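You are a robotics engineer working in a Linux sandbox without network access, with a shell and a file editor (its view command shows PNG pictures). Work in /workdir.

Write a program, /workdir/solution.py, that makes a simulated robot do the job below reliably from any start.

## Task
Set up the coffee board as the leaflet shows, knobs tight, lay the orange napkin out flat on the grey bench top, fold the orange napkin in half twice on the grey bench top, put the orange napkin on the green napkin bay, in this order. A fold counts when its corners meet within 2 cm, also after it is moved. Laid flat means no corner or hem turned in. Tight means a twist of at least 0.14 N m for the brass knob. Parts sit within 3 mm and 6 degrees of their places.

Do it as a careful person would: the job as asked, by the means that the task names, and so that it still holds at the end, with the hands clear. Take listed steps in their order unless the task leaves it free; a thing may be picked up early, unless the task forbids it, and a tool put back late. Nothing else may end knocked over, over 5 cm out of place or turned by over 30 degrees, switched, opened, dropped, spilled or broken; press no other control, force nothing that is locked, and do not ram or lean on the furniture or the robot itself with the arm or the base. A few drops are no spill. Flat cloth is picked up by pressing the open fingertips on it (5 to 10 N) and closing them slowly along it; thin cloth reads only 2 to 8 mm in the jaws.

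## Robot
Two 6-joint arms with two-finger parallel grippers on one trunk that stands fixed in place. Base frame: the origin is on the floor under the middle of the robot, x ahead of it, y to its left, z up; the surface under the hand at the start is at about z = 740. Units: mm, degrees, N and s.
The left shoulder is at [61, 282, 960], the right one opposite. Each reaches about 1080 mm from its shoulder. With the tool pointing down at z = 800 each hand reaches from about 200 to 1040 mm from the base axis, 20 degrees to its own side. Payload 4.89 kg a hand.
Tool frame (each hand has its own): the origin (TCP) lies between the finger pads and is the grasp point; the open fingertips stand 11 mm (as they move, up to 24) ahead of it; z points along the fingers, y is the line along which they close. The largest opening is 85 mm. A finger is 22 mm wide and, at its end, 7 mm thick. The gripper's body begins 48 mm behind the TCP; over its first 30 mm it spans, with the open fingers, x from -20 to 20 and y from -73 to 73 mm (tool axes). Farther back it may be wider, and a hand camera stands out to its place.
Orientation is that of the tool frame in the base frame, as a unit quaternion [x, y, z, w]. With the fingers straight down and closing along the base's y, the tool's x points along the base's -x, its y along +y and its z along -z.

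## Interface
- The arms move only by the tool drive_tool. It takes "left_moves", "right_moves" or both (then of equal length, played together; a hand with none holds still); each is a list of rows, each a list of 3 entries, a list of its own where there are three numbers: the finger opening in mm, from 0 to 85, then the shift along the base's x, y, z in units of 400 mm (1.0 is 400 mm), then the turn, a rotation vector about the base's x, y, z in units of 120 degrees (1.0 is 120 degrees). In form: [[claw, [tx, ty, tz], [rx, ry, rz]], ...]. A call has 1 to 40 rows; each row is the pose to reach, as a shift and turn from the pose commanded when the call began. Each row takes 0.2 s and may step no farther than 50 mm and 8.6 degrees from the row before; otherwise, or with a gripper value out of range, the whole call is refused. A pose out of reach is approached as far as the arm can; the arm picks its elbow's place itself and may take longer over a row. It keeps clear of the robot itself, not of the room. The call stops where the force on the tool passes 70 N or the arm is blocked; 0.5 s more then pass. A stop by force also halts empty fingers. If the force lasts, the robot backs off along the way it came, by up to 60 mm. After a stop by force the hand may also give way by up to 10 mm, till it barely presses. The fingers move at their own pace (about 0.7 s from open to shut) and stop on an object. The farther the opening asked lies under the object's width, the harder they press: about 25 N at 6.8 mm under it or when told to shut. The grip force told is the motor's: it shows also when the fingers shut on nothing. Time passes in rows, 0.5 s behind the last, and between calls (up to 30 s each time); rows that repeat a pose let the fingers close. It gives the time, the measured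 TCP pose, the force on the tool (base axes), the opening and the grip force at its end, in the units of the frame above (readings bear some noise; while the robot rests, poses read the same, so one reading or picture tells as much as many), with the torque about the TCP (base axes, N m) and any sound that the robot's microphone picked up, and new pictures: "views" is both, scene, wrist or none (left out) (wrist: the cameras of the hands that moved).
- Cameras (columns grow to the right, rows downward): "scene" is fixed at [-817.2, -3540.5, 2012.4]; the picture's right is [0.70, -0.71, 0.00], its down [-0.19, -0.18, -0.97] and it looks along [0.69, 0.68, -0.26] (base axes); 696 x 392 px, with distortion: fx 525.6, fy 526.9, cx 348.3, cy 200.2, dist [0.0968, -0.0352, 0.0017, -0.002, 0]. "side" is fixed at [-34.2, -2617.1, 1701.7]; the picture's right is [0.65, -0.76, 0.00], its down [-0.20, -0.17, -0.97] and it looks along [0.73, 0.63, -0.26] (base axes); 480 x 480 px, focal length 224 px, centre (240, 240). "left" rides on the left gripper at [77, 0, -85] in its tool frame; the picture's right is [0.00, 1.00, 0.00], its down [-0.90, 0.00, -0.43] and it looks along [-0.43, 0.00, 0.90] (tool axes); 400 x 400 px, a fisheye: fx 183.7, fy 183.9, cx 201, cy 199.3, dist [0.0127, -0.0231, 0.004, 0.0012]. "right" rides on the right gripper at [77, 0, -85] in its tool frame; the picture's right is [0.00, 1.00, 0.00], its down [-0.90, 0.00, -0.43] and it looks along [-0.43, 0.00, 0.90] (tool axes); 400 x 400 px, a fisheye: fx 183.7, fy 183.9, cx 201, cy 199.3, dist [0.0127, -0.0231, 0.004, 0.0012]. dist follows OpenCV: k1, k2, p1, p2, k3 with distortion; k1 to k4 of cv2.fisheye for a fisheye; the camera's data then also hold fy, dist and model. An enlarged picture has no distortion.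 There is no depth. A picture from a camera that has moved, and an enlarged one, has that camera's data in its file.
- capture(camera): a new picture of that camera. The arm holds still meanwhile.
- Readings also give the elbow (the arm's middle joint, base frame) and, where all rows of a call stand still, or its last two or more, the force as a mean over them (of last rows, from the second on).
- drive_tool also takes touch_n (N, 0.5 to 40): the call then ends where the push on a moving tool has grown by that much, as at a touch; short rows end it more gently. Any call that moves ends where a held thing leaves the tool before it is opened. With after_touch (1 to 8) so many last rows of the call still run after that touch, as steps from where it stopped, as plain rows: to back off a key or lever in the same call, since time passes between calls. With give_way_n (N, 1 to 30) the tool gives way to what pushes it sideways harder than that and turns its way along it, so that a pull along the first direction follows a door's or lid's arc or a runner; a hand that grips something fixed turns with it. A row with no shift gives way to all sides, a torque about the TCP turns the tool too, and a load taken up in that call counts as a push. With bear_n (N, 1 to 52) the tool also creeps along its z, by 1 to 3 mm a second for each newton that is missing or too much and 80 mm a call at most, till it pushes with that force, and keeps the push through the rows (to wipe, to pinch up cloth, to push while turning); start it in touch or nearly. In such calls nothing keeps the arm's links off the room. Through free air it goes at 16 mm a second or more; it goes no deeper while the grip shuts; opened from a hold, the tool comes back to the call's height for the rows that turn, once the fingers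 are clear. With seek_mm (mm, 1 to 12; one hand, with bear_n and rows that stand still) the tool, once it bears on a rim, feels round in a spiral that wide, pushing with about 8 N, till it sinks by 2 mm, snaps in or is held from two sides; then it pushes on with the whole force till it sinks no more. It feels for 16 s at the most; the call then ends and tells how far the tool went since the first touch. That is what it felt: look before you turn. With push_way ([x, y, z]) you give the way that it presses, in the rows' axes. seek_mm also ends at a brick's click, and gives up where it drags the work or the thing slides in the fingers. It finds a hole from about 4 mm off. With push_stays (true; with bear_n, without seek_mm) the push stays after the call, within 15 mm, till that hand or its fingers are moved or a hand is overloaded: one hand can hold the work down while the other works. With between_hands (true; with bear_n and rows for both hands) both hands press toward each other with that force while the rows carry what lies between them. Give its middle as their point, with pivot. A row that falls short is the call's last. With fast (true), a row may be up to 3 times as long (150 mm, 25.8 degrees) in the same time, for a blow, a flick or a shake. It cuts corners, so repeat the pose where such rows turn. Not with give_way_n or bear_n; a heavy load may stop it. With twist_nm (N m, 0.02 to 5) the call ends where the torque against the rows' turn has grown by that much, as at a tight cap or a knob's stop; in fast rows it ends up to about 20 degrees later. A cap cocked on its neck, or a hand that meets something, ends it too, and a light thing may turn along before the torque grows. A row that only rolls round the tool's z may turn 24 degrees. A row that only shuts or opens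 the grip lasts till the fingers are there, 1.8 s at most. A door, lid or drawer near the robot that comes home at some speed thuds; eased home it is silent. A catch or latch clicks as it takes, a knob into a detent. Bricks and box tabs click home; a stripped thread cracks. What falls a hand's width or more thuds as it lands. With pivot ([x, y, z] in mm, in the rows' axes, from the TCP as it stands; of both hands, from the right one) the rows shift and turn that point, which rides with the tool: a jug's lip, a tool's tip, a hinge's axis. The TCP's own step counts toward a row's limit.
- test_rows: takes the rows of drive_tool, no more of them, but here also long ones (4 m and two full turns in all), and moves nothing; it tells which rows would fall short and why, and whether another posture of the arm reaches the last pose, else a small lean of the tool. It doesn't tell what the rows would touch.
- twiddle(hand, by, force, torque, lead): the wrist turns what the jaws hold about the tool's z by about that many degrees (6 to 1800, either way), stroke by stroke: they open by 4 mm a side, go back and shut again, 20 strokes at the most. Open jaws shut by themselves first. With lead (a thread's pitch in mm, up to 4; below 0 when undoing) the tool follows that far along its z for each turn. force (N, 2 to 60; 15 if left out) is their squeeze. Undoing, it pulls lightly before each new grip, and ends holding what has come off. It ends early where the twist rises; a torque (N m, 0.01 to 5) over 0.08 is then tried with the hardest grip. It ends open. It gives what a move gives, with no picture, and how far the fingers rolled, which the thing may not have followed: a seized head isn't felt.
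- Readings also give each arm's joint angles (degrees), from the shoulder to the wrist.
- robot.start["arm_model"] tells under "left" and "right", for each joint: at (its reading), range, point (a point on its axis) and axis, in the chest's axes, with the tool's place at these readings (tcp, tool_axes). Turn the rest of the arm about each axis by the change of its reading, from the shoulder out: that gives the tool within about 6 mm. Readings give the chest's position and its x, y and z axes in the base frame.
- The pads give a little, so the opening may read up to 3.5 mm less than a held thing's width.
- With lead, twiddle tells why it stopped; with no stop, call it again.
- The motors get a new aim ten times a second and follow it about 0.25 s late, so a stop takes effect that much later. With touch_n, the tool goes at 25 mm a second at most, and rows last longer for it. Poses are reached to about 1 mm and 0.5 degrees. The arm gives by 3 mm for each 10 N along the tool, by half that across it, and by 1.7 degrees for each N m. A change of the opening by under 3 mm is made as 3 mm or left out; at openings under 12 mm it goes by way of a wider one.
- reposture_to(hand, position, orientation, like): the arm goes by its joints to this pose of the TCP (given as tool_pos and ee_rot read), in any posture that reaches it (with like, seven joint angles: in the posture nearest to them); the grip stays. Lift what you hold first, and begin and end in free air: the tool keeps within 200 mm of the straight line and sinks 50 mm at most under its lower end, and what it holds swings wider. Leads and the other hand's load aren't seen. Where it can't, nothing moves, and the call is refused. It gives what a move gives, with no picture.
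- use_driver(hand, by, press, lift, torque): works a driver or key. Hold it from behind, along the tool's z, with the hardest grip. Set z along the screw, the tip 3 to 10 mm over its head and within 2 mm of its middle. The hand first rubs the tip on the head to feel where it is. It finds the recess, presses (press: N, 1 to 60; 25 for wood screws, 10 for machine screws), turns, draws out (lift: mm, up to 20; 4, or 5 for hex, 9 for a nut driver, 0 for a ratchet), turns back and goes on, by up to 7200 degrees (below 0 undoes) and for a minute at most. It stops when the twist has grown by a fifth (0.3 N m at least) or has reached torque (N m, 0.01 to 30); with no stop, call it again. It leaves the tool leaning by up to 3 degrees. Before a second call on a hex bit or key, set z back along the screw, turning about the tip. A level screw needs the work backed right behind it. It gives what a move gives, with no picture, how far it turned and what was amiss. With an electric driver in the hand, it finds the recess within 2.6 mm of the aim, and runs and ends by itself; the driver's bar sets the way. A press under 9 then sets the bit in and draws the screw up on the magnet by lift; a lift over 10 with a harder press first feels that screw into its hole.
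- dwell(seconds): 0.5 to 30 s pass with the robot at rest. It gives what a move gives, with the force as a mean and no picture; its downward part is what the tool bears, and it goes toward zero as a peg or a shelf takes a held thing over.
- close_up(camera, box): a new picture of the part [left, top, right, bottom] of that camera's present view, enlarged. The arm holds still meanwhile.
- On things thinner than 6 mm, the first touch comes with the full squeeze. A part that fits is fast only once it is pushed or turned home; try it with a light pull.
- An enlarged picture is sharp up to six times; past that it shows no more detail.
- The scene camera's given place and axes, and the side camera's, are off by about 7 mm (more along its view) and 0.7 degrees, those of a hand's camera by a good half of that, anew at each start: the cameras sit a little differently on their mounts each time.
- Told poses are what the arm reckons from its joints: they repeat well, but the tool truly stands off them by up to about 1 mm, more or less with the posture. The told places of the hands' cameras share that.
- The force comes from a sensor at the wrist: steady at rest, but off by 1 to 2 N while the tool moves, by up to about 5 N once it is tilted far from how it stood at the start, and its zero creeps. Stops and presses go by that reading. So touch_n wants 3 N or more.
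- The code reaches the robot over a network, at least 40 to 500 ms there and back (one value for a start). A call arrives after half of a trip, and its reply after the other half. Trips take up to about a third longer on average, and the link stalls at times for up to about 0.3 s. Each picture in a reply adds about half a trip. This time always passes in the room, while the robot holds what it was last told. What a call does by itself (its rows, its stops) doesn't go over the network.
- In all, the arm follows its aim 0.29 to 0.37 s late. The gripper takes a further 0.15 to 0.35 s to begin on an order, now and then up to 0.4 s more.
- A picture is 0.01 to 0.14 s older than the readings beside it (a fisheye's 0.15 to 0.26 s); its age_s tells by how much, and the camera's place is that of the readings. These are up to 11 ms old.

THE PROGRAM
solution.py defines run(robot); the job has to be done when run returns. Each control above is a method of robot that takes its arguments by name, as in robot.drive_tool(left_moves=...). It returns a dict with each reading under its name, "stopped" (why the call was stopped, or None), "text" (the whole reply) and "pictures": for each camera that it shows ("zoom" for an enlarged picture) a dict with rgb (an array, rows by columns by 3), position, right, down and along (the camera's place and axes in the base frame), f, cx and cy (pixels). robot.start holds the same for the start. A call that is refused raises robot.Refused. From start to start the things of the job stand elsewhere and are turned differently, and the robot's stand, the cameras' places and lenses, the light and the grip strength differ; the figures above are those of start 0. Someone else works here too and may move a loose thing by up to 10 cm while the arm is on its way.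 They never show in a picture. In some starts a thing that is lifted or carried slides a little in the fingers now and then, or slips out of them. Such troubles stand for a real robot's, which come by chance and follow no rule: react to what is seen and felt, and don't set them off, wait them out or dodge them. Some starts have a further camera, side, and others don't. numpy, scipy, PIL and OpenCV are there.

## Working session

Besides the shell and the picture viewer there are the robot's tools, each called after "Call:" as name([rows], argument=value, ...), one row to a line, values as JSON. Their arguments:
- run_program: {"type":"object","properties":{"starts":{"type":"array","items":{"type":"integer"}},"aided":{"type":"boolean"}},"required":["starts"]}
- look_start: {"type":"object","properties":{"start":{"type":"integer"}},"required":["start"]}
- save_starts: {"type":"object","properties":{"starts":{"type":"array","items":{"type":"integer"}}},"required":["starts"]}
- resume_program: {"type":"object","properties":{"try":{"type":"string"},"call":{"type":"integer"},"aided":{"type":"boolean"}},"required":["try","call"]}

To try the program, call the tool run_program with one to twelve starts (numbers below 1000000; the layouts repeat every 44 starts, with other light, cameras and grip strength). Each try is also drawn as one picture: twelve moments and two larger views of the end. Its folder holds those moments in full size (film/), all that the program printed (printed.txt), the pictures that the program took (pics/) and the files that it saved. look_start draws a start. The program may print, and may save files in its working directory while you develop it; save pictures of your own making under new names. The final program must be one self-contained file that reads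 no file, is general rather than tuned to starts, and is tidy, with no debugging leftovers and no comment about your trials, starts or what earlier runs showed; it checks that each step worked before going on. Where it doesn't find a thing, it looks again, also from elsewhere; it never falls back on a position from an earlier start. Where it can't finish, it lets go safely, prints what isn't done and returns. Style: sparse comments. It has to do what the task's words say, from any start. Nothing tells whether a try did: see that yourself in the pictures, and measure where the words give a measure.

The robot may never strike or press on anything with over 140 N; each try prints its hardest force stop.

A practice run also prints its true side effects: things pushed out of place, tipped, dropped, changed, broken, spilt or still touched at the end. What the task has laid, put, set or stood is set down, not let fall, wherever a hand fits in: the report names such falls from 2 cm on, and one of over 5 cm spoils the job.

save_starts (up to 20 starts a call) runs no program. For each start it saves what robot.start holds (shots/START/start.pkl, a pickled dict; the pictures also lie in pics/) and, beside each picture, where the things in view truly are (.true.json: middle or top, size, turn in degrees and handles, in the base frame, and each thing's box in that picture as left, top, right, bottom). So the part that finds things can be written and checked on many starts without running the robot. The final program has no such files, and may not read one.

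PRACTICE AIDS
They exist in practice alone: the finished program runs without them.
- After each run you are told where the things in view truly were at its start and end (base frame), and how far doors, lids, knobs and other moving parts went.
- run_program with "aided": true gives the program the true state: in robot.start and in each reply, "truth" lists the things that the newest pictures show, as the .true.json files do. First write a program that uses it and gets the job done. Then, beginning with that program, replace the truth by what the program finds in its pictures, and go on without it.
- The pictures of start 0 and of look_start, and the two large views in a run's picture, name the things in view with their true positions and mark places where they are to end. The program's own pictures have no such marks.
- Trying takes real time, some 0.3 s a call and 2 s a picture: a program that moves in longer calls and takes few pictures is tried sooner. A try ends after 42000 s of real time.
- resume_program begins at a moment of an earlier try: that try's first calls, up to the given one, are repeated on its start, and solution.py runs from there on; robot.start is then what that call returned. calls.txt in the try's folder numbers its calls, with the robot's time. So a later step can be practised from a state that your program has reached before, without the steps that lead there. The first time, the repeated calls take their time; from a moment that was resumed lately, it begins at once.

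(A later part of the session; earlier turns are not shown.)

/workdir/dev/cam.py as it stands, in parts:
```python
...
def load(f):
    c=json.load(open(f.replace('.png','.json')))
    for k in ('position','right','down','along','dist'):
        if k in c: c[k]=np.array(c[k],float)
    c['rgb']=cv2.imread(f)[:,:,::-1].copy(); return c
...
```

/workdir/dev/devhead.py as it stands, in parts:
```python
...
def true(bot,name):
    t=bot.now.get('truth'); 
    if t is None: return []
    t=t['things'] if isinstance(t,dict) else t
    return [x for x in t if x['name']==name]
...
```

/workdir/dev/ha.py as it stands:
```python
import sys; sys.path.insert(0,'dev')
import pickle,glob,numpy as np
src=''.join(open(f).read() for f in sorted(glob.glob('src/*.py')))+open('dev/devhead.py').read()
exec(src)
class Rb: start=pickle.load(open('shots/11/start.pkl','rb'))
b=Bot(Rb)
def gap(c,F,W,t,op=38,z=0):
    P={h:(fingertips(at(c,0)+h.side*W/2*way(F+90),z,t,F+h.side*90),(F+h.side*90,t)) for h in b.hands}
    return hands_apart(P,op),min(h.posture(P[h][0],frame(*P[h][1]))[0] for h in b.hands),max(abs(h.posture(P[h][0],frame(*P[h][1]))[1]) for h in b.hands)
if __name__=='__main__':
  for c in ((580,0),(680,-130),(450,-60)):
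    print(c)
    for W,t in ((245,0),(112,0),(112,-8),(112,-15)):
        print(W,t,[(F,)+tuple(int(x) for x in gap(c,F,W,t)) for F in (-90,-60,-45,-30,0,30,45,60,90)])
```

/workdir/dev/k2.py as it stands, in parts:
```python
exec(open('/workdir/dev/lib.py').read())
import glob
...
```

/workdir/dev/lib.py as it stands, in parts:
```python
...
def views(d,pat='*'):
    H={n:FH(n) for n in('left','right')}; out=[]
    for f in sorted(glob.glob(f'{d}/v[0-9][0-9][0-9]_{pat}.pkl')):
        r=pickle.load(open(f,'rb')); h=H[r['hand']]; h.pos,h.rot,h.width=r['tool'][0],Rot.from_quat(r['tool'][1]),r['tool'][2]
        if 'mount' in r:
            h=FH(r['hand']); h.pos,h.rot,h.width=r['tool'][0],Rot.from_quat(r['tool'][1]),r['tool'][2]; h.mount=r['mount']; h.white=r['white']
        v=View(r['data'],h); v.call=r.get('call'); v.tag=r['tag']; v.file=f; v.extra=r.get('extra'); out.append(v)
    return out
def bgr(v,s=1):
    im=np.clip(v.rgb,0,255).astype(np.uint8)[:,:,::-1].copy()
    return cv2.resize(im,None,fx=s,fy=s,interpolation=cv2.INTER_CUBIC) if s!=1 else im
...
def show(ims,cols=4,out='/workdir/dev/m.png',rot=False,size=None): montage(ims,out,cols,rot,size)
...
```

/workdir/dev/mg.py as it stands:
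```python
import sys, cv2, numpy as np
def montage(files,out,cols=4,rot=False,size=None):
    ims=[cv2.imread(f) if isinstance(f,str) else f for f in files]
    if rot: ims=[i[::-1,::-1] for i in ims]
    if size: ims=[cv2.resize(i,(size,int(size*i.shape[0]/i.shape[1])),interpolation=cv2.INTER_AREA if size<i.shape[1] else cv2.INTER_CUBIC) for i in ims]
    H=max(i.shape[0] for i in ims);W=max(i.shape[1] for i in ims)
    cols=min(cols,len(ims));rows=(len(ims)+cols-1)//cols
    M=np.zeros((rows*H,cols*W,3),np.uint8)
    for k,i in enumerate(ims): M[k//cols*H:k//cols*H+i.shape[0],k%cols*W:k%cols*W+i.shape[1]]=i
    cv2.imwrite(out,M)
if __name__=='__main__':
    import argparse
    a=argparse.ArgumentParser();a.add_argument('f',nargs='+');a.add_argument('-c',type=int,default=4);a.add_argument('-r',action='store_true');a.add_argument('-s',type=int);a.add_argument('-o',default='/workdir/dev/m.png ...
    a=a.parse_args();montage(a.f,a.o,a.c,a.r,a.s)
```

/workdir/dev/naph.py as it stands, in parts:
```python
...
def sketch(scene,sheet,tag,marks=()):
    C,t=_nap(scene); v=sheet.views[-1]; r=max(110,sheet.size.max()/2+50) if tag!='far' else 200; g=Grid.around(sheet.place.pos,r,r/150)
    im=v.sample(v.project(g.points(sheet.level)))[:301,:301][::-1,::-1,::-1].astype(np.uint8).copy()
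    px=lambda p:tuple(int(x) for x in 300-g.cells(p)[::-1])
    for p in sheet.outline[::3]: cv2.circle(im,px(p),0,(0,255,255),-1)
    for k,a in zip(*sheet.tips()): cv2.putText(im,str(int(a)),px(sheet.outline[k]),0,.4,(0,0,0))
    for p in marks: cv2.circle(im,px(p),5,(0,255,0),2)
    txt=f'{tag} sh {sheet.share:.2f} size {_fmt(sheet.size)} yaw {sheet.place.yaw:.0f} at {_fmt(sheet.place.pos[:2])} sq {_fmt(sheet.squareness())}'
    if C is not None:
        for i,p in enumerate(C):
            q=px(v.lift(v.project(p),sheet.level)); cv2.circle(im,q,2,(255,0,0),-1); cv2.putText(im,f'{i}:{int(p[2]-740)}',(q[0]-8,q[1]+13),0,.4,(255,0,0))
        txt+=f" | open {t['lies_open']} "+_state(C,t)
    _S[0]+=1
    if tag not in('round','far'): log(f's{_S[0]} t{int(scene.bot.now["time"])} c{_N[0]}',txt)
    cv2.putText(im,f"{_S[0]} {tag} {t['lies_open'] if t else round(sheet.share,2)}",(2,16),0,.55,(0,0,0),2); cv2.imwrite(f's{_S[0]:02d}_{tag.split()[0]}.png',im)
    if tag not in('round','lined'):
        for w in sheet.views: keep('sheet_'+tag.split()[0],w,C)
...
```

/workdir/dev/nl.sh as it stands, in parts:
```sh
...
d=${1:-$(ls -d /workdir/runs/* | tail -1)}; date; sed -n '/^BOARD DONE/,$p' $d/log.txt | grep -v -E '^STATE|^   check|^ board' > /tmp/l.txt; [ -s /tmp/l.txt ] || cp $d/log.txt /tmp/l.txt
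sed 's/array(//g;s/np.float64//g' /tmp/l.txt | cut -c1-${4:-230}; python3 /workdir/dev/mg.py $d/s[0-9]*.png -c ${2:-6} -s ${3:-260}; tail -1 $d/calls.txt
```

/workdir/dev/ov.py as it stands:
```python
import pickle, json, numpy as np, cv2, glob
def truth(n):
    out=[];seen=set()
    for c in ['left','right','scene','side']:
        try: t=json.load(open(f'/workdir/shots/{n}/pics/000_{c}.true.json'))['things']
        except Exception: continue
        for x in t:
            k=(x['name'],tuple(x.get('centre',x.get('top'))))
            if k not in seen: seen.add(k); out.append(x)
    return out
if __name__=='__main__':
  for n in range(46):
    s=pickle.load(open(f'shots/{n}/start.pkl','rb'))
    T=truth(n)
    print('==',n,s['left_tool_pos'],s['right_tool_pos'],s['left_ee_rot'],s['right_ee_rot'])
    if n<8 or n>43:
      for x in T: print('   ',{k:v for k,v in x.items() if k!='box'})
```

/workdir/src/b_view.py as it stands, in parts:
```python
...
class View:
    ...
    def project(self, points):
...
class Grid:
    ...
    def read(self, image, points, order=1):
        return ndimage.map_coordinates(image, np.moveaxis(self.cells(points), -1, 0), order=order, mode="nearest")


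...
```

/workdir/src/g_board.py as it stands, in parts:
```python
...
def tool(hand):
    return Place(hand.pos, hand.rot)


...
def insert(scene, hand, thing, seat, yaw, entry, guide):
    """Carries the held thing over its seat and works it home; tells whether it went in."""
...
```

```bash
cd /workdir && cat src/c_fit.py src/d_things.py; ls runs/054_start11 | grep -c . ; ls runs/054_start11 | grep far; cat dev/lib.py | head -60
```

```text
# ---------------------------------------------------------------- edge models

class Place:
    """Where a thing stands: the middle of its underside, and its orientation."""

    def __init__(self, pos, rot=0.0):
        self.pos, self.rot = np.array(pos, float), rot if isinstance(rot, Rot) else spin(rot)

    @property
    def yaw(self):
        return heading(self.rot.apply([1, 0, 0]))

    @property
    def lean(self):
        return np.degrees(np.arccos(np.clip(self.rot.apply(UP)[2], -1, 1)))

    def world(self, points):
        return np.asarray(points, float) @ self.rot.as_matrix().T + self.pos

    def local(self, points):
        return (np.asarray(points, float) - self.pos) @ self.rot.as_matrix()

    def __mul__(self, inner):
        return Place(self.world(inner.pos), self.rot * inner.rot)

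    def inverse(self):
        return Place(self.local(np.zeros(3)), self.rot.inv())


def faced(points, along, *faces):
    """Edge points with their direction, seen wherever one of the adjoining faces is."""
    pairs = np.stack([points, points + 0.5 * unit(along)], 1)
    return lambda eye: pairs[np.any([(unit(eye - points) * face).sum(-1) > 0.08 for face in faces], 0)]


def rim(radius, z, centre=(0, 0), wall=0):
    """A level circle; with wall, only where the outer (1) or inner (-1) wall above it shows."""
    angles = np.linspace(0, 360, int(np.clip(2.2 * radius, 12, 48)), endpoint=False)
    return faced(at(centre, z) + radius * way(angles), way(angles + 90), wall * way(angles) if wall else UP)


def bar(a, b, *faces):
    a, b = np.array(a, float), np.array(b, float)
    count = int(np.clip(norm(b - a) / 3, 5, 24))
    return faced(a + np.outer((np.arange(count) + 0.7) / (count + 0.4), b - a), b - a, *(faces or [UP]))


def oblong(half, z, centre=(0, 0), foot=None):
    """A level rectangle; with foot, also the block's edges down to that height."""
    corners = [at(np.multiply(half, signs) + centre, z) for signs in ((1, -1), (1, 1), (-1, 1), (-1, -1))]
    edges = []
    for k, corner in enumerate(corners):
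        after = corners[(k + 1) % 4]
        edges.append(bar(corner, after))
        if foot is not None:
            edges.append(bar(corner, at(corner, foot), way(90 * k), way(90 * k - 90)))
        if foot == 0:
            edges.append(bar(at(corner, 0), at(after, 0), way(90 * k)))
    return edges


def flank(r0, z0, r1, z1):
    """The two outlines of a cone or cylinder."""
    def seen(eye):
        cosine = (r0 + (r1 - r0) / (z1 - z0) * (eye[2] - z0)) / norm(eye[:2])
        if abs(cosine) > 0.9:
            return np.zeros((0, 2, 3))
        sides = [way(heading(eye) + sign * np.degrees(np.arccos(cosine))) for sign in (1, -1)]
        return np.concatenate([bar(r0 * s + z0 * UP, r1 * s + z1 * UP, unit(eye))(eye) for s in sides])
    return seen


def tube(a, b, radius):
    def seen(eye):
        side = radius * unit(np.cross(np.subtract(b, a), eye - a))
        return np.concatenate([bar(a + s, b + s, unit(eye - a))(eye) for s in (side, -side)])
    return seen


def outline(model, place, view):
    eye = place.local(view.eye)
    return np.concatenate([edge(eye) for edge in model])


def edge_profiles(view, pairs, reach):
    """Edge strength across each projected model edge, from reach (mm) before it to reach after it."""
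    pixels = view.project(pairs)
    along = unit(pixels[:, 1] - pixels[:, 0])
    across, pixels = along[:, ::-1] * [1, -1], pixels[:, 0]
    scale = view.focal[0] / np.median(norm(pairs[:, 0] - view.eye))
    half = int(np.ceil(max(reach * scale, 1.5))) + 4
    steps = np.arange(-half, half + 1.0)
    line = pixels[:, None] + steps[:, None] * across[:, None]
    colours = np.mean([view.sample(line + k * along[:, None]) for k in (-2, -1, 0, 1, 2)], 0)
    slope = norm(ndimage.gaussian_filter1d(colours, 1.0, axis=1, order=1))
    strength = slope / (norm(colours).mean(1, keepdims=True) + 60)
    return pixels, across, steps[3:-3], strength[:, 3:-3], scale


def match(view, pairs, reach):
    """For each model edge point the picture's nearest strong edge, and a weight."""
    pixels, across, steps, strength, scale = edge_profiles(view, pairs, reach)
    before, here, after = strength[:, :-2], strength[:, 1:-1], strength[:, 2:]
    merit = np.sqrt(here) * (here >= before) * (here > after) * np.exp(-0.8 * (steps[1:-1] / steps[-1]) ** 2)
    pick = np.arange(len(pairs)), merit.argmax(1)
    offset = steps[1:-1][pick[1]] + ((after - before) / np.maximum(2 * (2 * here - before - after), 1e-9))[pick]
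    weight = np.clip(here[pick] / 0.02 - 0.3, 0, 1) * (merit[pick] > 0) * view.shows(pairs[:, 0])
    offset = np.where(weight > 0, offset, 0)
    return pixels + offset[:, None] * across, across, weight, np.abs(offset) < max(1.0, 0.4 * scale)


def support(model, place, view):
    """The share of the model's edges that the picture bears out."""
    pairs = place.world(outline(model, place, view))
    _, _, weight, near = match(view, pairs, 0.6)
    seen = view.shows(pairs[:, 0])
    return float((weight * near).sum() / max(seen.sum(), 0.5 * len(seen)))


def fit(model, place, views, slack, reaches=(3, 1.5, 0.8, 0.5), axes=None, mount=False):
    """Pulls the model onto the edges in the views; slack is the doubt in x, y, z and the turns about them."""
    axes = axes or Place(place.pos)
    hand = views[0].hand
    slack = np.r_[slack, [3, 3, 3, 0.5, 0.5, 0.5] if mount else np.zeros(6)]
    free, change = np.flatnonzero(slack), np.zeros(12)

    def moved(change):
        for view in views if mount else ():
            view.mounted(change[6:])
        return axes * Place(change[:3], Rot.from_rotvec(change[3:6], degrees=True)) * axes.inverse() * place

    def misses(change):
        trial = moved(change)
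        return np.concatenate([((view.project(trial.world(pairs[:, 0])) - found[0]) * found[1]).sum(1)
                               for view, pairs, found in zip(views, edges, matches)])

    change[6:] = hand.mount
    for reach in reaches:
        trial = moved(change)
        edges = [outline(model, trial, view) for view in views]
        matches = [match(view, trial.world(pairs), reach) for view, pairs in zip(views, edges)]
        sure = np.concatenate([found[2] for found in matches])
        width = np.concatenate([np.full(len(pairs), max(0.5, 0.3 * reach * view.focal[0] / norm(trial.pos - view.eye)))
                                for view, pairs in zip(views, edges)])
        start = misses(change)
        slopes = np.column_stack([(misses(change + 0.01 * np.eye(12)[k]) - start) / 0.01 for k in free])
        step = np.zeros(len(free))
        for _ in range(6):
            weight = sure / (1 + ((start + slopes @ step) / width) ** 2) / (4 * width ** 2)
            step = -np.linalg.solve(slopes.T @ (slopes * weight[:, None]) + np.diag(slack[free] ** -2.0),
                                    slopes.T @ (weight * start) + change[free] / slack[free] ** 2)
        change[free] += step
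    if mount:
        hand.mount = change[6:]
    return moved(change)


# ---------------------------------------------------------------- the things

class Kind:
    """A kind of thing: its edges, coloured spots, solids (x, y, half x, half y, rounding, top) and grip."""

    def __init__(self, name, edges, spots, solids, period=0, grip=None):
        self.name, self.edges, self.period = name, edges, period
        self.spots = {tone: np.array(points, float) for tone, points in spots.items()}
        self.solids = np.array(solids, float)
        self.width, self.depth, self.sides = grip or (None, None, None)
        self.height = self.solids[:, 5].max()
        self.radius = (norm(np.abs(self.solids[:, :2]) + self.solids[:, 2:4]) + self.solids[:, 4]).max()
        self.points = np.concatenate([edge(400 * (way(a) + UP))[::3, 0] for edge in edges for a in (40, 160, 280)])
        half = self.solids[0, 2:4]
        self.discs = (dots(np.linspace(-1, 1, 3) * (half[0] - half[1]), (0,), 0), half[1] * 2 ** 0.5) if half.any() \
            else ([(0, 0, 0)], self.radius)
        corners = way(np.arange(22.5, 360, 45))[:, :2]
        self.shell = np.array([at(solid[:2] + np.sign(c) * solid[2:4] + 1.08 * solid[4] * c, z)
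                               for solid in self.solids for c in corners for z in (0, solid[5])])

    def hull(self, place, margin=0.0):
        """The modelled edges in the world, spread sideways by a margin."""
        return (place.world(self.points)[:, None] + ring(np.zeros(3), margin, 4 if margin else 1)).reshape(-1, 3)


def pot(name, outer, height, foot, spots, depth):
    edges = [rim(outer, height), rim(outer - 3, height), flank(foot, 2, outer, height - 2), rim(foot, 0, wall=1)]
    return Kind(name, edges, spots, [(0, 0, 0, 0, outer, height)], grip=(2 * outer, depth, None))


def page(s, t):
    """A point of the leaning leaflet, from its lower right corner."""
    return np.array([s, t * np.sin(np.radians(30)), 0.8 + t * np.cos(np.radians(30))])


SOCKETS = [(35, 48), (150, 48)]
WELLS = {"mug": (92.5, 48, 30), "sugar pot": (32, -58, 24), "milk pot": (96, -58, 22), "glass": (158, -58, 19)}
BAY = np.array([-98.0, 0.0, 8.0])

BOARD = Kind("board",
             [*oblong((195, 100), 16), bar((-9, -88, 16), (-9, 88, 16)),
              *[rim(r, 16, (x, y)) for x, y, r in WELLS.values()],
              *[edge for socket in SOCKETS for edge in oblong((10.4, 10.4), 27, socket)]],
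             {"green": dots((-165, -98, -30), (-65, 65), 8), "wood": dots((5, 65, 125, 185), (-90, -10, 90), 16)},
             [(93, 0, 102, 100, 0, 16), (-191, 0, 4, 100, 0, 16), (-98, 95, 90, 5, 0, 16), (-98, -95, 90, 5, 0, 16),
              *[(x, y, 10.4, 10.4, 0, 27) for x, y in SOCKETS]], 360)
LEAFLET = Kind("leaflet",
               [*[bar(page(-151.7, t), page(-17.2, t)) for t in (0, 10.7, 80)],
                *[bar(page(s, 12), page(s, 78)) for s in (0, -17.2, -88.4, -151.7)]],
               {"green": [page(s, t) for s in (-140, -100) for t in (23, 68)] + [page(-268, 54)],
                "pale": [page(s, t) for s in (-7, -162, -310) for t in (25, 75)]},
               [(-210, 110 + t / 2, 210, 110 - t / 2, 0, (t + 18) * 1.74) for t in range(0, 150, 15)], 360)
HOLDER = Kind("post holder", oblong((50, 25), 24, foot=0),
              {"wood": dots((-43, 0, 43), (-18, 18), 24), "plain": dots((-66, 66), (0,), 24) + [(0, 38, 24), (0, -38, 0)]},
              [(0, 0, 50, 25, 0, 24)], 180, (50, 6, (0,)))
STUD = [flank(2.9, 121, 2.9, 128), rim(2, 130)]
POST = Kind("post", [*oblong((7, 7), 110, foot=0), flank(2.9, 113, 2.9, 127), rim(2, 130)],
            {"dark": [(0, 0, z) for z in (30, 45, 60, 75, 90, 105)], "brass": [(0, 0, z) for z in (114, 120, 126)]},
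            [(0, 0, 7, 7, 0, 110), (0, 0, 0, 0, 3, 130)], 90, (14, 78, (0, 90)))
BRIDGE = Kind("bridge", [*oblong((70, 34), 10), rim(23.2, 10), rim(3.8, 10, (57.5, 0)), rim(3.8, 10, (-57.5, 0))],
              {"brown": dots((-62, -35, 35, 62), (-24, 24), 10), "plain": dots((-8, 8), (0,), 5)},
              [(0, 0, 70, 34, 0, 10)], 180, (68, 1.5, (0,)))
KNOB = Kind("knob", [rim(10.6, 15.5), rim(10.8, 0, wall=1), flank(10.8, 1, 10.8, 13)],
            {"brass": ring(12 * UP, 5, 6), "plain": ring(8 * UP, 20, 6)}, [(0, 0, 0, 0, 11, 17)], 0, (21.5, 3, None))
HANDLE = [np.array(p, float) for p in ((0, -31, 51), (0, -42, 50), (0, -45.7, 44), (0, -45.7, 23))]
MUG = Kind("mug", [rim(29, 60), rim(26, 60), flank(29, 2, 29, 58), rim(29, 0, wall=1),
                   tube(*HANDLE[:2], 2.8), tube(*HANDLE[2:], 2.8)],
           {"red": np.r_[ring(60 * UP, 27.5, 8), dots((0,), (-34, -37, -40, -43, -45), 50)], "plain": ring(60 * UP, 12, 4)},
           [(0, 0, 0, 0, 29, 60), (0, -38, 0, 9, 3, 52)], 360, (58, 38, (35, 45, 60, 90, 120, 135, 145)))
DRIPPER = Kind("dripper", [rim(37, 62), rim(34, 62), flank(24.5, 34, 35.4, 60), rim(29, 11.5, wall=1)],
               {"pale": np.r_[ring(62 * UP, 35.5, 8), ring(62 * UP, 20, 4)]}, [(0, 0, 0, 0, 37, 62)], 0, (73.5, 48, None))
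FILTER = Kind("filter", [rim(38, 44.8), rim(27.4, 44.8), rim(38, 42, wall=1)],
              {"black": ring(45 * UP, 33, 8), "brass": ring(45 * UP, 17, 6)}, [(0, 0, 0, 0, 38, 45)], 0, (76, 36, None))
LID = Kind("lid", [rim(23.9, 10.2), rim(23.9, 6.6, wall=1), flank(7, 12, 7, 22)],
           {"brown": np.r_[ring(10 * UP, 17, 8), [(0, 0, 15)]], "plain": ring(8 * UP, 34, 6)},
           [(0, 0, 0, 0, 24, 11), (0, 0, 0, 0, 7, 24)], 0, (14, 13, None))
SUGAR = pot("sugar pot", 23, 40, 23, {"dim": ring(40 * UP, 12, 6), "plain": ring(40 * UP, 21.5, 8)}, 14)
MILK = pot("milk pot", 21, 55, 21, {"black": ring(55 * UP, 14, 8), "plain": ring(55 * UP, 19.5, 8)}, 28)
GLASS = pot("glass", 21, 62, 18, {"blue": np.r_[ring(62 * UP, 19.5, 8), ring(45 * UP, 9, 4)]}, 36)
COUNTS = {BOARD: 1, LEAFLET: 1, HOLDER: 1, BRIDGE: 1, FILTER: 1, MUG: 1, GLASS: 1, DRIPPER: 1, LID: 1, MILK: 1, SUGAR: 1,
          KNOB: 2, POST: 2}


class Chart:
    """One picture laid out on the bench's level, for sweeping a model over it."""

    def __init__(self, view, grid):
        self.view, self.grid = view, grid
        points = grid.points(BENCH)
        self.seen = view.shows(points).astype(np.float32)
        self.tones = view.tones(points)
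        slopes = [ndimage.gaussian_filter(self.tones * [1, 0.8, 0.8], (0.8, 0.8, 0), order=order)
                  for order in ((1, 0, 0), (0, 1, 0))]
        across = [np.minimum(norm(slopes[0] * c + slopes[1] * s) / 0.1, 1.5) for c, s, _ in way(np.arange(4) * 45.0)]
        self.layers = {k: cv2.dilate(np.clip(across[k] - across[k - 2], 0, 1).astype(np.float32), np.ones((3, 3)))
                       * self.seen for k in range(4)}

    def layer(self, key):
        if key not in self.layers:
            self.layers[key] = likeness(self.tones, key).astype(np.float32) * self.seen
        return self.layers[key]

    def sweep(self, keys, offsets, region):
        """The mean of the layers at the offsets, for a thing standing at each cell of the region."""
        eye, total, count = self.view.eye, 0, 0
        for key, offset in zip(keys, offsets):
            scale = (eye[2] - BENCH) / (eye[2] - offset[2])
            row, column = self.grid.cells(eye[:2] + (region.low + offset[:2] - eye[:2]) * scale)
            step = scale * region.pitch / self.grid.pitch
            matrix = np.array([[step, 0, column], [0, step, row]])
            value, seen = [cv2.warpAffine(image, matrix, region.shape[::-1], flags=cv2.WARP_INVERSE_MAP)
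                           for image in (self.layer(key), self.seen)]
            total, count = total + value, count + seen
        return total / np.maximum(count, 0.7 * len(offsets))

    def search(self, kind, region, z=BENCH, yaws=None, most=4):
        """The likeliest places of a thing of this kind, best first."""
        yaws = np.arange(0, kind.period or 1, 15.0) if yaws is None else yaws
        narrow = max(region.shape) * region.pitch < 100
        eye = self.view.eye - region.place(np.array(region.shape) / 2, 0) if narrow else np.array([0, 0.01, 1e4])
        scores = []
        for yaw in yaws:
            place = Place(z * UP, yaw)
            pairs = place.world(np.concatenate([edge(place.local(eye)) for edge in kind.edges]))
            pairs = pairs[::len(pairs) // 50 + 1]
            flat = (pairs - eye) / (eye[2] - pairs[..., 2:])
            turns = np.round(heading((flat[:, 1] - flat[:, 0]).T) / 45 + 2).astype(int) % 4
            score = 0.1 + self.sweep(turns, pairs[:, 0], region)
            for tone, points in kind.spots.items():
                score = score * (0.1 + 0.9 * self.sweep([tone] * len(points), place.world(points), region))
            scores.append(cv2.GaussianBlur(score, (3, 3), 0))
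        best = np.max(scores, 0)
        peaks = np.argwhere(best >= ndimage.maximum_filter(best, int(24 / region.pitch) | 1))
        peaks = sorted(map(tuple, peaks), key=lambda cell: -best[cell])[:most]
        return [(best[cell], Place(region.place(cell, z), yaws[np.argmax([s[cell] for s in scores])])) for cell in peaks]


def colouring(kind, place, view):
    """How well the worst of the thing's colours shows."""
    shares = []
    for tone, points in kind.spots.items():
        points = place.world(points)
        seen = view.shows(points)
        shares.append((likeness(view.tones(points), tone) * seen).sum() / max(seen.sum(), 0.5 * len(seen)))
    return min(shares)


366
s09_far.png
s10_far.png
s118_far.png
s119_far.png
s145_far.png
s146_far.png
s149_far.png
s150_far.png
s70_far.png
s71_far.png
s89_far.png
s90_far.png
v015_sheet_far.pkl
v016_sheet_far.pkl
v017_sheet_far.pkl
v018_sheet_far.pkl
v085_sheet_far.pkl
v086_sheet_far.pkl
v087_sheet_far.pkl
v088_sheet_far.pkl
v113_sheet_far.pkl
v114_sheet_far.pkl
v115_sheet_far.pkl
v116_sheet_far.pkl
v153_sheet_far.pkl
v154_sheet_far.pkl
v155_sheet_far.pkl
v156_sheet_far.pkl
v193_sheet_far.pkl
v194_sheet_far.pkl
v195_sheet_far.pkl
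v196_sheet_far.pkl
v199_sheet_far.pkl
v200_sheet_far.pkl
v201_sheet_far.pkl
v202_sheet_far.pkl
import sys,glob,pickle,json,os
exec(''.join(open(f).read() for f in sorted(glob.glob('/workdir/src/*.py'))))
def trace(*a): pass
def keep(*a): pass
def versus(*a): return ''
def log(*a): print(*a)
np.set_printoptions(precision=2,suppress=True,linewidth=200)
class FH:
    def __init__(s,name): s.name=name; s.white=None; s.mount=np.zeros(6); s.side=1 if name=='left' else -1
def views(d,pat='*'):
    H={n:FH(n) for n in('left','right')}; out=[]
    for f in sorted(glob.glob(f'{d}/v[0-9][0-9][0-9]_{pat}.pkl')):
        r=pickle.load(open(f,'rb')); h=H[r['hand']]; h.pos,h.rot,h.width=r['tool'][0],Rot.from_quat(r['tool'][1]),r['tool'][2]
        if 'mount' in r:
            h=FH(r['hand']); h.pos,h.rot,h.width=r['tool'][0],Rot.from_quat(r['tool'][1]),r['tool'][2]; h.mount=r['mount']; h.white=r['white']
        v=View(r['data'],h); v.call=r.get('call'); v.tag=r['tag']; v.file=f; v.extra=r.get('extra'); out.append(v)
    return out
def bgr(v,s=1):
    im=np.clip(v.rgb,0,255).astype(np.uint8)[:,:,::-1].copy()
    return cv2.resize(im,None,fx=s,fy=s,interpolation=cv2.INTER_CUBIC) if s!=1 else im
sys.path.insert(0,'/workdir/dev')
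from mg import montage
def show(ims,cols=4,out='/workdir/dev/m.png',rot=False,size=None): montage(ims,out,cols,rot,size)
def draw(v,items,s=2,text=None):
    im=bgr(v,s)
    for model,place in items:
        pairs=place.world(outline(model,place,v)); 
        if not len(pairs): continue
        px=v.project(pairs[:,0]); _,_,w,near=match(v,pairs,0.6)
        for p,ok in zip(px,(w>.3)&near):
            cv2.circle(im,tuple(np.round(((p+.5)*s-.5)*8).astype(int)),int(9+2*s),(0,255,0) if ok else (255,0,255),-1,cv2.LINE_AA,3)
    if text: cv2.putText(im,text,(3,18),0,.55,(255,255,255),3); cv2.putText(im,text,(3,18),0,.55,(0,0,0),1)
    return im
def measure(build,g0,items,slack,reaches=(1.5,1,.7,.5,.5),mount=False,gs=2.0):
    """joint fit of shape parameters; items: list of [place, views]"""
    keys=list(g0); g=np.array([g0[k] for k in keys],float); free=np.flatnonzero(slack)
    for reach in reaches:
        hands=list({id(v.hand):v.hand for _,vs in items for v in vs}.values()) if mount else []
        n=len(g)+len(items)*len(free)+6*len(hands)
        H=np.zeros((n,n)); b=np.zeros(n); rows=[]
        M=build(**dict(zip(keys,g))); Ms=[build(**dict(zip(keys,g+1e-3*np.eye(len(g))[k]))) for k in range(len(g))]
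        for i,(pl,vs) in enumerate(items):
            for v in vs:
                v.mounted(v.hand.mount); e=outline(M,pl,v); q,a,w,_=match(v,pl.world(e),reach)
                f=lambda pl,e:((v.project(pl.world(e[:,0]))-q)*a).sum(1)
                r=f(pl,e); J=np.zeros((len(r),n))
                for k,m in enumerate(Ms):
                    e2=outline(m,pl,v)
                    if len(e2)==len(e): J[:,k]=(f(pl,e2)-r)/1e-3
                for j,k in enumerate(free):
                    d=np.eye(6)[k]*.01; J[:,len(g)+i*len(free)+j]=(f(Place(pl.pos+d[:3],Rot.from_rotvec(d[3:],degrees=True)*pl.rot),e)-r)/.01
                if mount:
                    o=len(g)+len(items)*len(free)+6*[id(h) for h in hands].index(id(v.hand))
                    for k in range(6): v.mounted(v.hand.mount+np.eye(6)[k]*.01); J[:,o+k]=(f(pl,e)-r)/.01
                    v.mounted(v.hand.mount)
                rows.append((J,r,w,np.full(len(r),max(.5,.3*reach*v.focal[0]/norm(pl.pos-v.eye)))))
        J,r,w,wd=[np.concatenate(x) for x in zip(*rows)]; st=np.zeros(n)
        pri=np.r_[np.full(len(g),gs),np.tile(np.array(slack)[free],len(items)),np.tile([3,3,3,.5,.5,.5],len(hands))]**-2.0
        for _ in range(6):
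            W=w/(1+((r+J@st)/wd)**2)/(4*wd**2); st=-np.linalg.solve(J.T@(J*W[:,None])+np.diag(pri),J.T@(W*r))
```

```bash
cd /workdir && cat > dev/f1.py <<'E'
exec(open('/workdir/dev/lib.py').read())
vs=views('runs/054_start11','sheet_far')
ims=[]
for v in vs[-8:]:
    im=bgr(v); s=380/im.shape[1]; im=cv2.resize(im,None,fx=s,fy=s)
    for i,p in enumerate(v.extra):
        q=(v.project(p)*s).astype(int); cv2.circle(im,tuple(int(x) for x in q),4,(255,0,0),1); cv2.putText(im,f'{i}:{int(p[2]-740)}',(int(q[0])+5,int(q[1])),0,.4,(255,0,0))
    cv2.putText(im,f'{v.hand.name} c{v.call}',(3,14),0,.5,(0,0,0),1)
    print(v.hand.name,v.call,v.rgb.shape,v.eye.round(),v.tool[0].round(),np.round(v.extra).astype(int).tolist())
    ims.append(im)
show(ims,4)
E
python3 dev/f1.py; awk '/ c84[0-9] | c85[0-9] /{f=1} f' runs/054_start11/log.txt | sed 's/array(//g;s/np.float64//g' | cut -c1-200 | head -70
```

```text
left 872 (400, 400, 3) [393.  49. 991.] [419.  14. 883.] [[621, -233, 741], [435, -242, 875], [419, 22, 886], [614, 35, 741]]
right 872 (400, 400, 3) [ 396. -263.  994.] [ 419. -229.  883.] [[621, -233, 741], [435, -242, 875], [419, 22, 886], [614, 35, 741]]
left 875 (400, 400, 3) [554.  25. 959.] [515.  -3. 853.] [[624, -234, 741], [547, -239, 839], [516, 4, 857], [612, 35, 741]]
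right 875 (400, 400, 3) [ 586. -254.  960.] [ 544. -223.  853.] [[624, -234, 741], [547, -239, 839], [516, 4, 857], [612, 35, 741]]
left 913 (400, 400, 3) [393. -19. 990.] [420. -54. 882.] [[613, -51, 741], [614, -56, 742], [423, -48, 875], [420, -51, 884]]
right 913 (400, 400, 3) [ 395. -210.  992.] [ 420. -174.  882.] [[613, -51, 741], [614, -56, 742], [423, -48, 875], [420, -51, 884]]
left 917 (400, 400, 3) [549. -42. 959.] [509. -70. 853.] [[588, -51, 741], [590, -57, 742], [505, -63, 847], [509, -67, 856]]
right 917 (400, 400, 3) [ 576. -213.  959.] [ 532. -183.  853.] [[588, -51, 741], [590, -57, 742], [505, -63, 847], [509, -67, 856]]
s141 t3588 c842 look sh 0.98 size [272,273] yaw 17 at [626,-35] sq [254,121] | open 0.97 sides [266,256,272,273] diag 383 370 z [1,17,3,1]
  pull [8.56 8.56] [[-0.8, -1.5,  6.1]), [0.2, 2. , 4.5])]
s142 t3603 c849 look sh 0.98 size [273,273] yaw 16 at [623,-36] sq [256,114] | open 0.97 sides [267,261,275,271] diag 383 376 z [1,16,3,1]
FLAT 3603.2
s143 t3607 c852 folds 0 sh 0.98 size [272,272] yaw 16 at [623,-35] sq [259,115] | open 0.97 sides [267,261,275,271] diag 383 376 z [1,16,3,1]
s144 t3630 c860 lined sh 0.96 size [268,271] yaw 1 at [587,-112] sq [254,117] | open 0.94 sides [265,259,268,270] diag 381 370 z [1,16,2,1]
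   edge x [-23,239,238,-20] true-est [[-4,3,-3]] [[9,10,-1]] [[14,5,-3]] [[5,-5,3]]
  scoop [(1.6, [-0.1, -1.4,  3.9])), (1.6, [ 1.9,  0.7, -3.5]))]
   scooped c869 [0,0,-34]#2 [-10,-20,-33]#1 [1.6, 1.6] sides [257,262,273,270] diag 382 369 z [1,26,18,1]
   far x [163,189] true-est [[26,33,-26]] [[7,-5,-1]]
   far x [183,195] true-est [[4,2,0]] [[4,-2,0]]
   placed c876 [0,-2,-33]#2 [17,12,-28]#1 [1.6, 1.6] PAIRS [-10,-6,35]=37 [-16,-4,18]=24 top 36
   free c880 [] PAIRS [-1,-7,2]=7 [-7,3,1]=8 top 13
   dabbed c890 [] PAIRS [-1,-7,2]=7 [-4,-1,1]=4 top 12
s147 t3723 c893 folds 1 sh 0.49 size [136,276] yaw 2 at [551,-103] sq [129,103] | open 0.5 PAIRS [-1,-7,2]=7 [-4,-1,1]=4 top 12
s148 t3747 c901 lined sh 0.49 size [277,136] yaw -3 at [589,-116] sq [128,106] | open 0.49 PAIRS [7,-3,2]=8 [1,-6,1]=6 top 13
   edge x [-22,245,249,-22] true-est [[4,-1,-2],[0,1,-11]] [[4,1,-1],[5,-4,0]] [[1,125,-6]] [[4,130,-5]]
  scoop [(2.0, [ 0.3, -4.8,  1.1])), (2.0, [ 1.6,  5.7, -1.2]))]
   scooped c910 [0,2,-27]#3 [-59,30,83]#3 [2.0, 2.0] PAIRS [1,-5,1]=5 [-7,0,0]=7 top 16
   far x [173,197] true-est [[16,13,-19]] [[-8,129,0]]
   far x [163,174] true-est [[0,3,0],[2,-3,1]] [[-9,129,1]]
   placed c918 [-1,1,-28]#3 [-71,-20,71]#3 [2.0, 2.0] SPREAD 34 xy 19 [[5,4,1],[7,0,2],[-12,0,30],[-1,-4,34]] top 34
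   free c922 [] SPREAD 10 xy 6 [[0,1,1],[2,-2,1],[-2,1,5],[0,1,10]] top 19
   dabbed c927 [] SPREAD 10 xy 6 [[0,1,1],[3,-2,1],[-2,1,4],[-1,1,10]] top 19
s151 t3825 c930 folds 2 sh 0.25 size [138,137] yaw 5 at [528,-123] sq [132,100] | open 0.26 SPREAD 10 xy 6 [[0,1,1],[3,-2,1],[-2,1,4],[-1,1,10]] top 19
s152 t3846 c938 lined sh 0.26 size [138,138] yaw 0 at [521,14] sq [131,104] | open 0.25 SPREAD 11 xy 6 [[-1,0,1],[3,3,1],[-1,-2,5],[-1,-2,10]] top 16
   edge x [-22,109,112,-23] true-est [[1,1,-13],[4,2,-10],[-2,-2,-5],[-2,-1,1]] [[-127,0,-16]] [[-130,134,-9]] [[-1,132,-4]]
  scoop [(3.2, [ 0.4, -1.5,  5.7]))]
   scooped c948 [1,3,-30]#0 [3.2] SPREAD 6 xy 6 [[0,-1,17],[3,2,19],[-2,-1,19],[-1,1,20]] top 20
   hanging c949 [2,1,-30]#2 [2.9] SPREAD 6 xy 6 [[-2,-1,264],[2,3,263],[-1,-2,264],[0,-1,265]] top 265
   placed c951 [1,1,-30]#0 [2.9] SPREAD 6 xy 6 [[-1,-1,46],[3,3,46],[-1,-1,47],[0,0,48]] top 48
   free c954 [] SPREAD 21 xy 13 [[-7,0,9],[-1,0,12],[2,-1,19],[6,0,26]] top 26
s153 t3922 c960 bay sh 0.27 size [147,143] yaw -1 at [705,518] sq [128,120] | open 0.27 SPREAD 16 xy 12 [[-6,0,9],[-2,0,10],[2,-1,14],[6,0,20]] top 24
TROUBLE Traceback (most recent call last):
  File "solution.py", line 2077, in run
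    try: fold_and_stow(sc); log('NAPKIN DONE',b.now['time'])
         ~~~~~~~~~~~~~^^^^
  File "solution.py", line 1936, in fold_and_stow
    return stow(scene, sheet)
  File "solution.py", line 1919, in stow
    raise Lost("the napkin does not lie neatly in its bay")
<run_path>.Lost: the napkin does not lie neatly in its bay
```

View /workdir/dev/m.png

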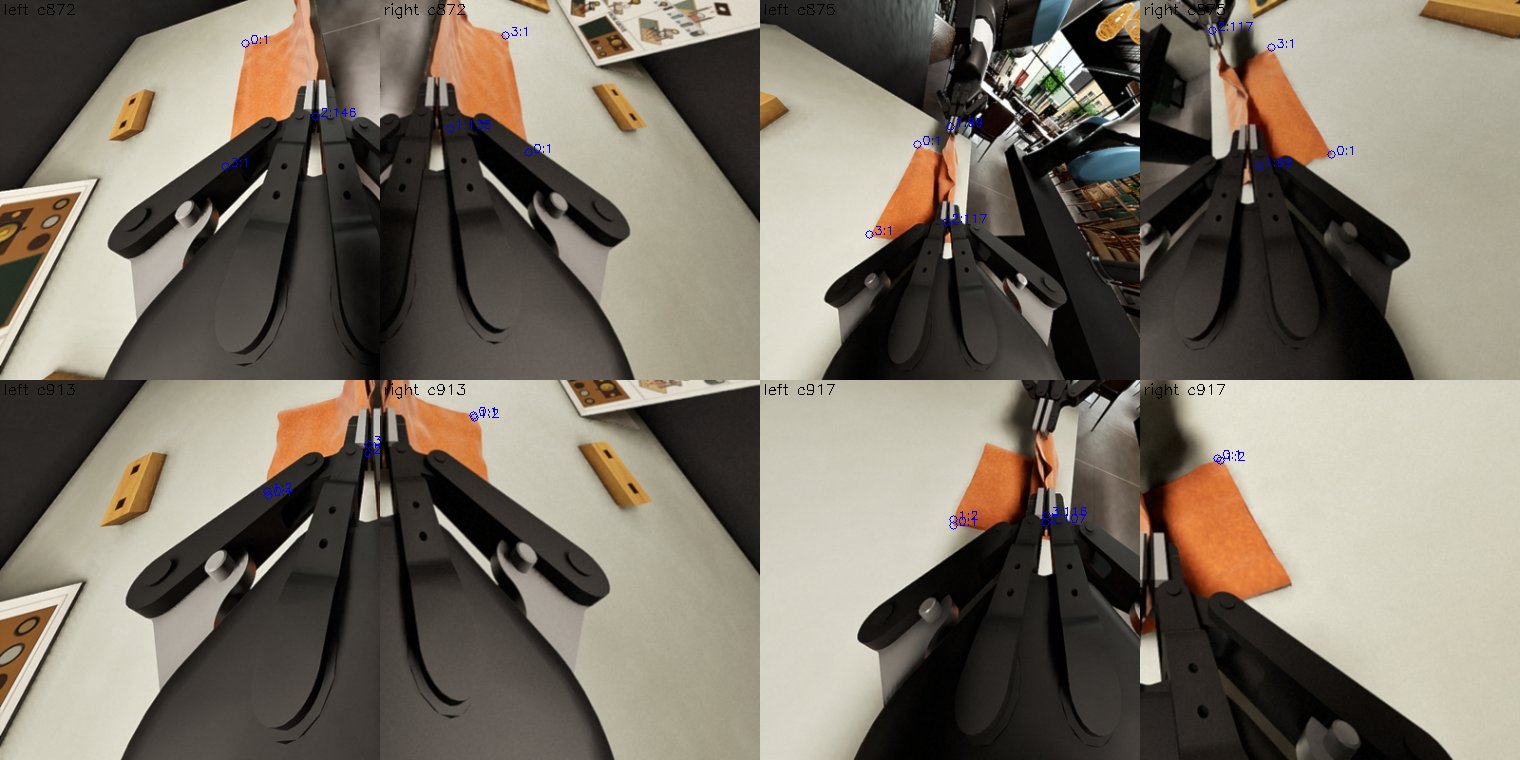

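```bash
cd /workdir && cat dev/naps.py | head -20; ls shots/0; python3 - <<'E'
import json,glob,numpy as np
t=json.load(open(glob.glob('/workdir/shots/0/**/*scene*.true.json',recursive=True)[0]))
t=t['things'] if isinstance(t,dict) else t
for x in t:
    if x['name'] in('orange napkin','post holder','leaflet','coffee board'): print({k:v for k,v in x.items() if k!='box'})
print([x['name'] for x in t])
E
cat dev/k4.py; cat dev/lay.py
```

```text
import sys; sys.path.insert(0,'/workdir/dev')
from ov import truth
from cam import *
from mg import montage
import pickle
tiles=[]
for n in range(0,24):
    s=pickle.load(open(f'shots/{n}/start.pkl','rb')); c=s['pictures']['right']
    t=[t for t in truth(n) if 'napkin' in t['name'] and 'own_corners' in t][0]
    u,v=np.meshgrid(np.arange(320)-160,np.arange(320)-160)
    P=np.stack([t['centre'][0]-v,t['centre'][1]-u,np.full(u.shape,750)],-1)
    m=proj(c,P).astype(np.float32); im=cv2.remap(c['rgb'],m[...,0],m[...,1],cv2.INTER_CUBIC)[:,:,::-1].copy()
    for i,p in enumerate(t['own_corners']):
        q=onz(c,proj(c,p),750); q=(int(160-(q[1]-t['centre'][1])),int(160-(q[0]-t['centre'][0])))
        cv2.circle(im,q,3,(255,0,0),-1); cv2.putText(im,f'{i}:{int(p[2]-740)}',q,0,.4,(255,0,0))
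    cv2.putText(im,str(n),(2,14),0,.5,(0,0,255)); tiles.append(im)
montage(tiles,'/workdir/dev/m.png',6,size=280)
for n in range(0,46,5):
    s=pickle.load(open(f'shots/{n}/start.pkl','rb'))
    print(n,[(k,p['f'],p['rgb'].shape[:2],p.get('model')) for k,p in s['pictures'].items() if k in('left','right')],s['pictures']['scene']['position'])
pics
start.pkl
{'name': 'coffee board', 'centre': [759.0, 265.0, 753.0], 'size': [390.0, 200.0, 27.0], 'yaw': -93.0, 'tilt': 0, 'foot_top_z': [740.0, 767.0]}
{'name': 'orange napkin', 'centre': [670.0, -99.0, 757.0], 'corners': [[547.0, -65.0, 741.0], [615.0, -229.0, 751.0], [760.0, -74.0, 752.0], [773.0, -19.0, 746.0]], 'top_z': 793.0, 'own_corners': [[773.0, -19.0, 746.0], [762.0, -67.0, 742.0], [583.0, -179.0, 741.0], [547.0, -65.0, 741.0]], 'lies_open': 0.35}
['coffee board', 'stand bridge', 'coffee dripper', 'stand post', 'stand post', 'mesh filter', 'enamel mug', 'sugar pot', 'milk pot', 'small water glass', 'sugar pot lid', 'brass knob', 'brass knob', 'orange napkin', 'grey bench top', 'green napkin bay']
exec(open('dev/ha.py').read().split("def gap(")[0]); exec(open('dev/states.py').read()); exec(open('dev/naph.py').read())
L,R=b.hands; K={k.name:k for k in COUNTS}
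np.set_printoptions(precision=0,suppress=True)
for s in STATES:
    sc=Scene(b); sc.things=[Thing(K[n],Place(p,y)) for n,p,y in STATES[s]['things'] if n!='post holder']; sc.fronts=STATES[s]['fronts']; by=sc.one(BOARD).place.pos[1]
    w=workplace(sc); print(s,sc.front,folding_line(sc)-by,farthest(sc,(w[1]+100,w[1]-100),255)-sc.front,farthest(sc,(w[1]+100,w[1]-100),3)-sc.front,
      [roomy(sc,{L:(w+[a*120,120,0],0),R:(w+[-a*120,-120,0],0)},16) for a in (1,-1)])
    end=sc.one(BOARD).place.world(BAY)+95*way(-45)
    if s in(4,11):
      for r in (80,55,20,6):
        p,t=hanging(end,r); print('   ',r,p-end,np.array(t),np.array(L.posture(p,frame(*t))[:3]),round(arm_room(sc,L,p,t)),sc.crowding(body(L,p,t,20)))
      for r in (10,45,80):
        p,t=hanging(at((sc.front+115,folding_line(sc)-65),740),r); print('   lift',r,np.array(t),np.array(L.posture(p,frame(*t))[:3]))
import sys; sys.path.insert(0,'/workdir/dev')
from ov import truth
import numpy as np, cv2, collections
sizes=collections.defaultdict(set); rng=collections.defaultdict(list)
tiles=[]
for n in range(44):
    T=truth(n); im=np.full((200,330,3),255,np.uint8)
    def px(p): return (int(165-(p[1]-100)*0.22),int(190-(p[0]-400)*0.22))
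    bd=[t for t in T if t['name']=='coffee board'][0]
    for t in T:
        c=t.get('centre',t.get('top'))
        if 'size' in t:
            sizes[t['name']].add(tuple(t['size'])+(c[2],t.get('tilt',0)))
            a=np.radians(t['yaw']); ex=np.array([np.cos(a),np.sin(a)]); ey=np.array([-ex[1],ex[0]])
            P=[np.array(c[:2])+ex*t['size'][0]/2*i+ey*t['size'][1]/2*j for i,j in((1,1),(1,-1),(-1,-1),(-1,1))]
            cv2.polylines(im,[np.array([px(p) for p in P])],True,(0,0,0) if 'post' not in t['name'] else (255,0,0),1)
            rng[t['name']].append([c[0],c[1],t['yaw'],np.hypot(c[0]-60,c[1]-420),np.hypot(c[0]-60,c[1]+420)])
        else:
            cv2.polylines(im,[np.array([px(p) for p in t['corners']])],True,(0,120,255),2)
            oc=np.array(t['own_corners']); rng['nap'].append([c[0],c[1],t['lies_open'],np.linalg.norm(oc-np.roll(oc,1,0),axis=1).max(),t['top_z']])
    for s in(1,-1): cv2.circle(im,px((60,420*s)),int(910*.22),(0,180,0),1)
    cv2.putText(im,str(n),(2,14),0,.5,(0,0,255))
    tiles.append(im)
np.set_printoptions(suppress=True,precision=2)
for k,v in sizes.items(): print(k,v)
for k,v in rng.items(): print(k,len(v),np.min(v,0),np.max(v,0))
from mg import montage
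montage(tiles,'/workdir/dev/m.png',6)
```

```bash
cd /workdir && cat dev/ov.py | head -12; cat dev/ha.py | head -8; python3 - <<'E'
import sys; sys.path.insert(0,'/workdir/dev')
from ov import truth
import numpy as np
for n in range(44):
    T=truth(n); g=lambda k:[t for t in T if t['name']==k]
    b=g('coffee board')[0]['centre']; nap=g('orange napkin')[0]; bt=g('grey bench top')[0]
    X=bt['centre'][0]-min(bt['size'][:2])/2 if 'size' in bt else 0
    C=np.array(nap['corners']); P=np.mean([p['centre'] for p in g('stand post')],0)
    print(n,'b',int(b[0]),int(b[1]),'nap dx',int(C[:,0].min()-b[0]),int(C[:,0].max()-b[0]),'dy',int(C[:,1].min()-b[1]),int(C[:,1].max()-b[1]),nap['lies_open'],'holder',int(P[0]-b[0]),int(P[1]-b[1]),int(g('stand post')[0]['yaw']))
print(bt)
E
python3 dev/naps.py >/dev/null
```

```text
import pickle, json, numpy as np, cv2, glob
def truth(n):
    out=[];seen=set()
    for c in ['left','right','scene','side']:
        try: t=json.load(open(f'/workdir/shots/{n}/pics/000_{c}.true.json'))['things']
        except Exception: continue
        for x in t:
            k=(x['name'],tuple(x.get('centre',x.get('top'))))
            if k not in seen: seen.add(k); out.append(x)
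    return out
if __name__=='__main__':
  for n in range(46):
import sys; sys.path.insert(0,'dev')
import pickle,glob,numpy as np
src=''.join(open(f).read() for f in sorted(glob.glob('src/*.py')))+open('dev/devhead.py').read()
exec(src)
class Rb: start=pickle.load(open('shots/11/start.pkl','rb'))
b=Bot(Rb)
def gap(c,F,W,t,op=38,z=0):
    P={h:(fingertips(at(c,0)+h.side*W/2*way(F+90),z,t,F+h.side*90),(F+h.side*90,t)) for h in b.hands}Traceback (most recent call last):
  File "<stdin>", line 7, in <module>
KeyError: 'centre'
```

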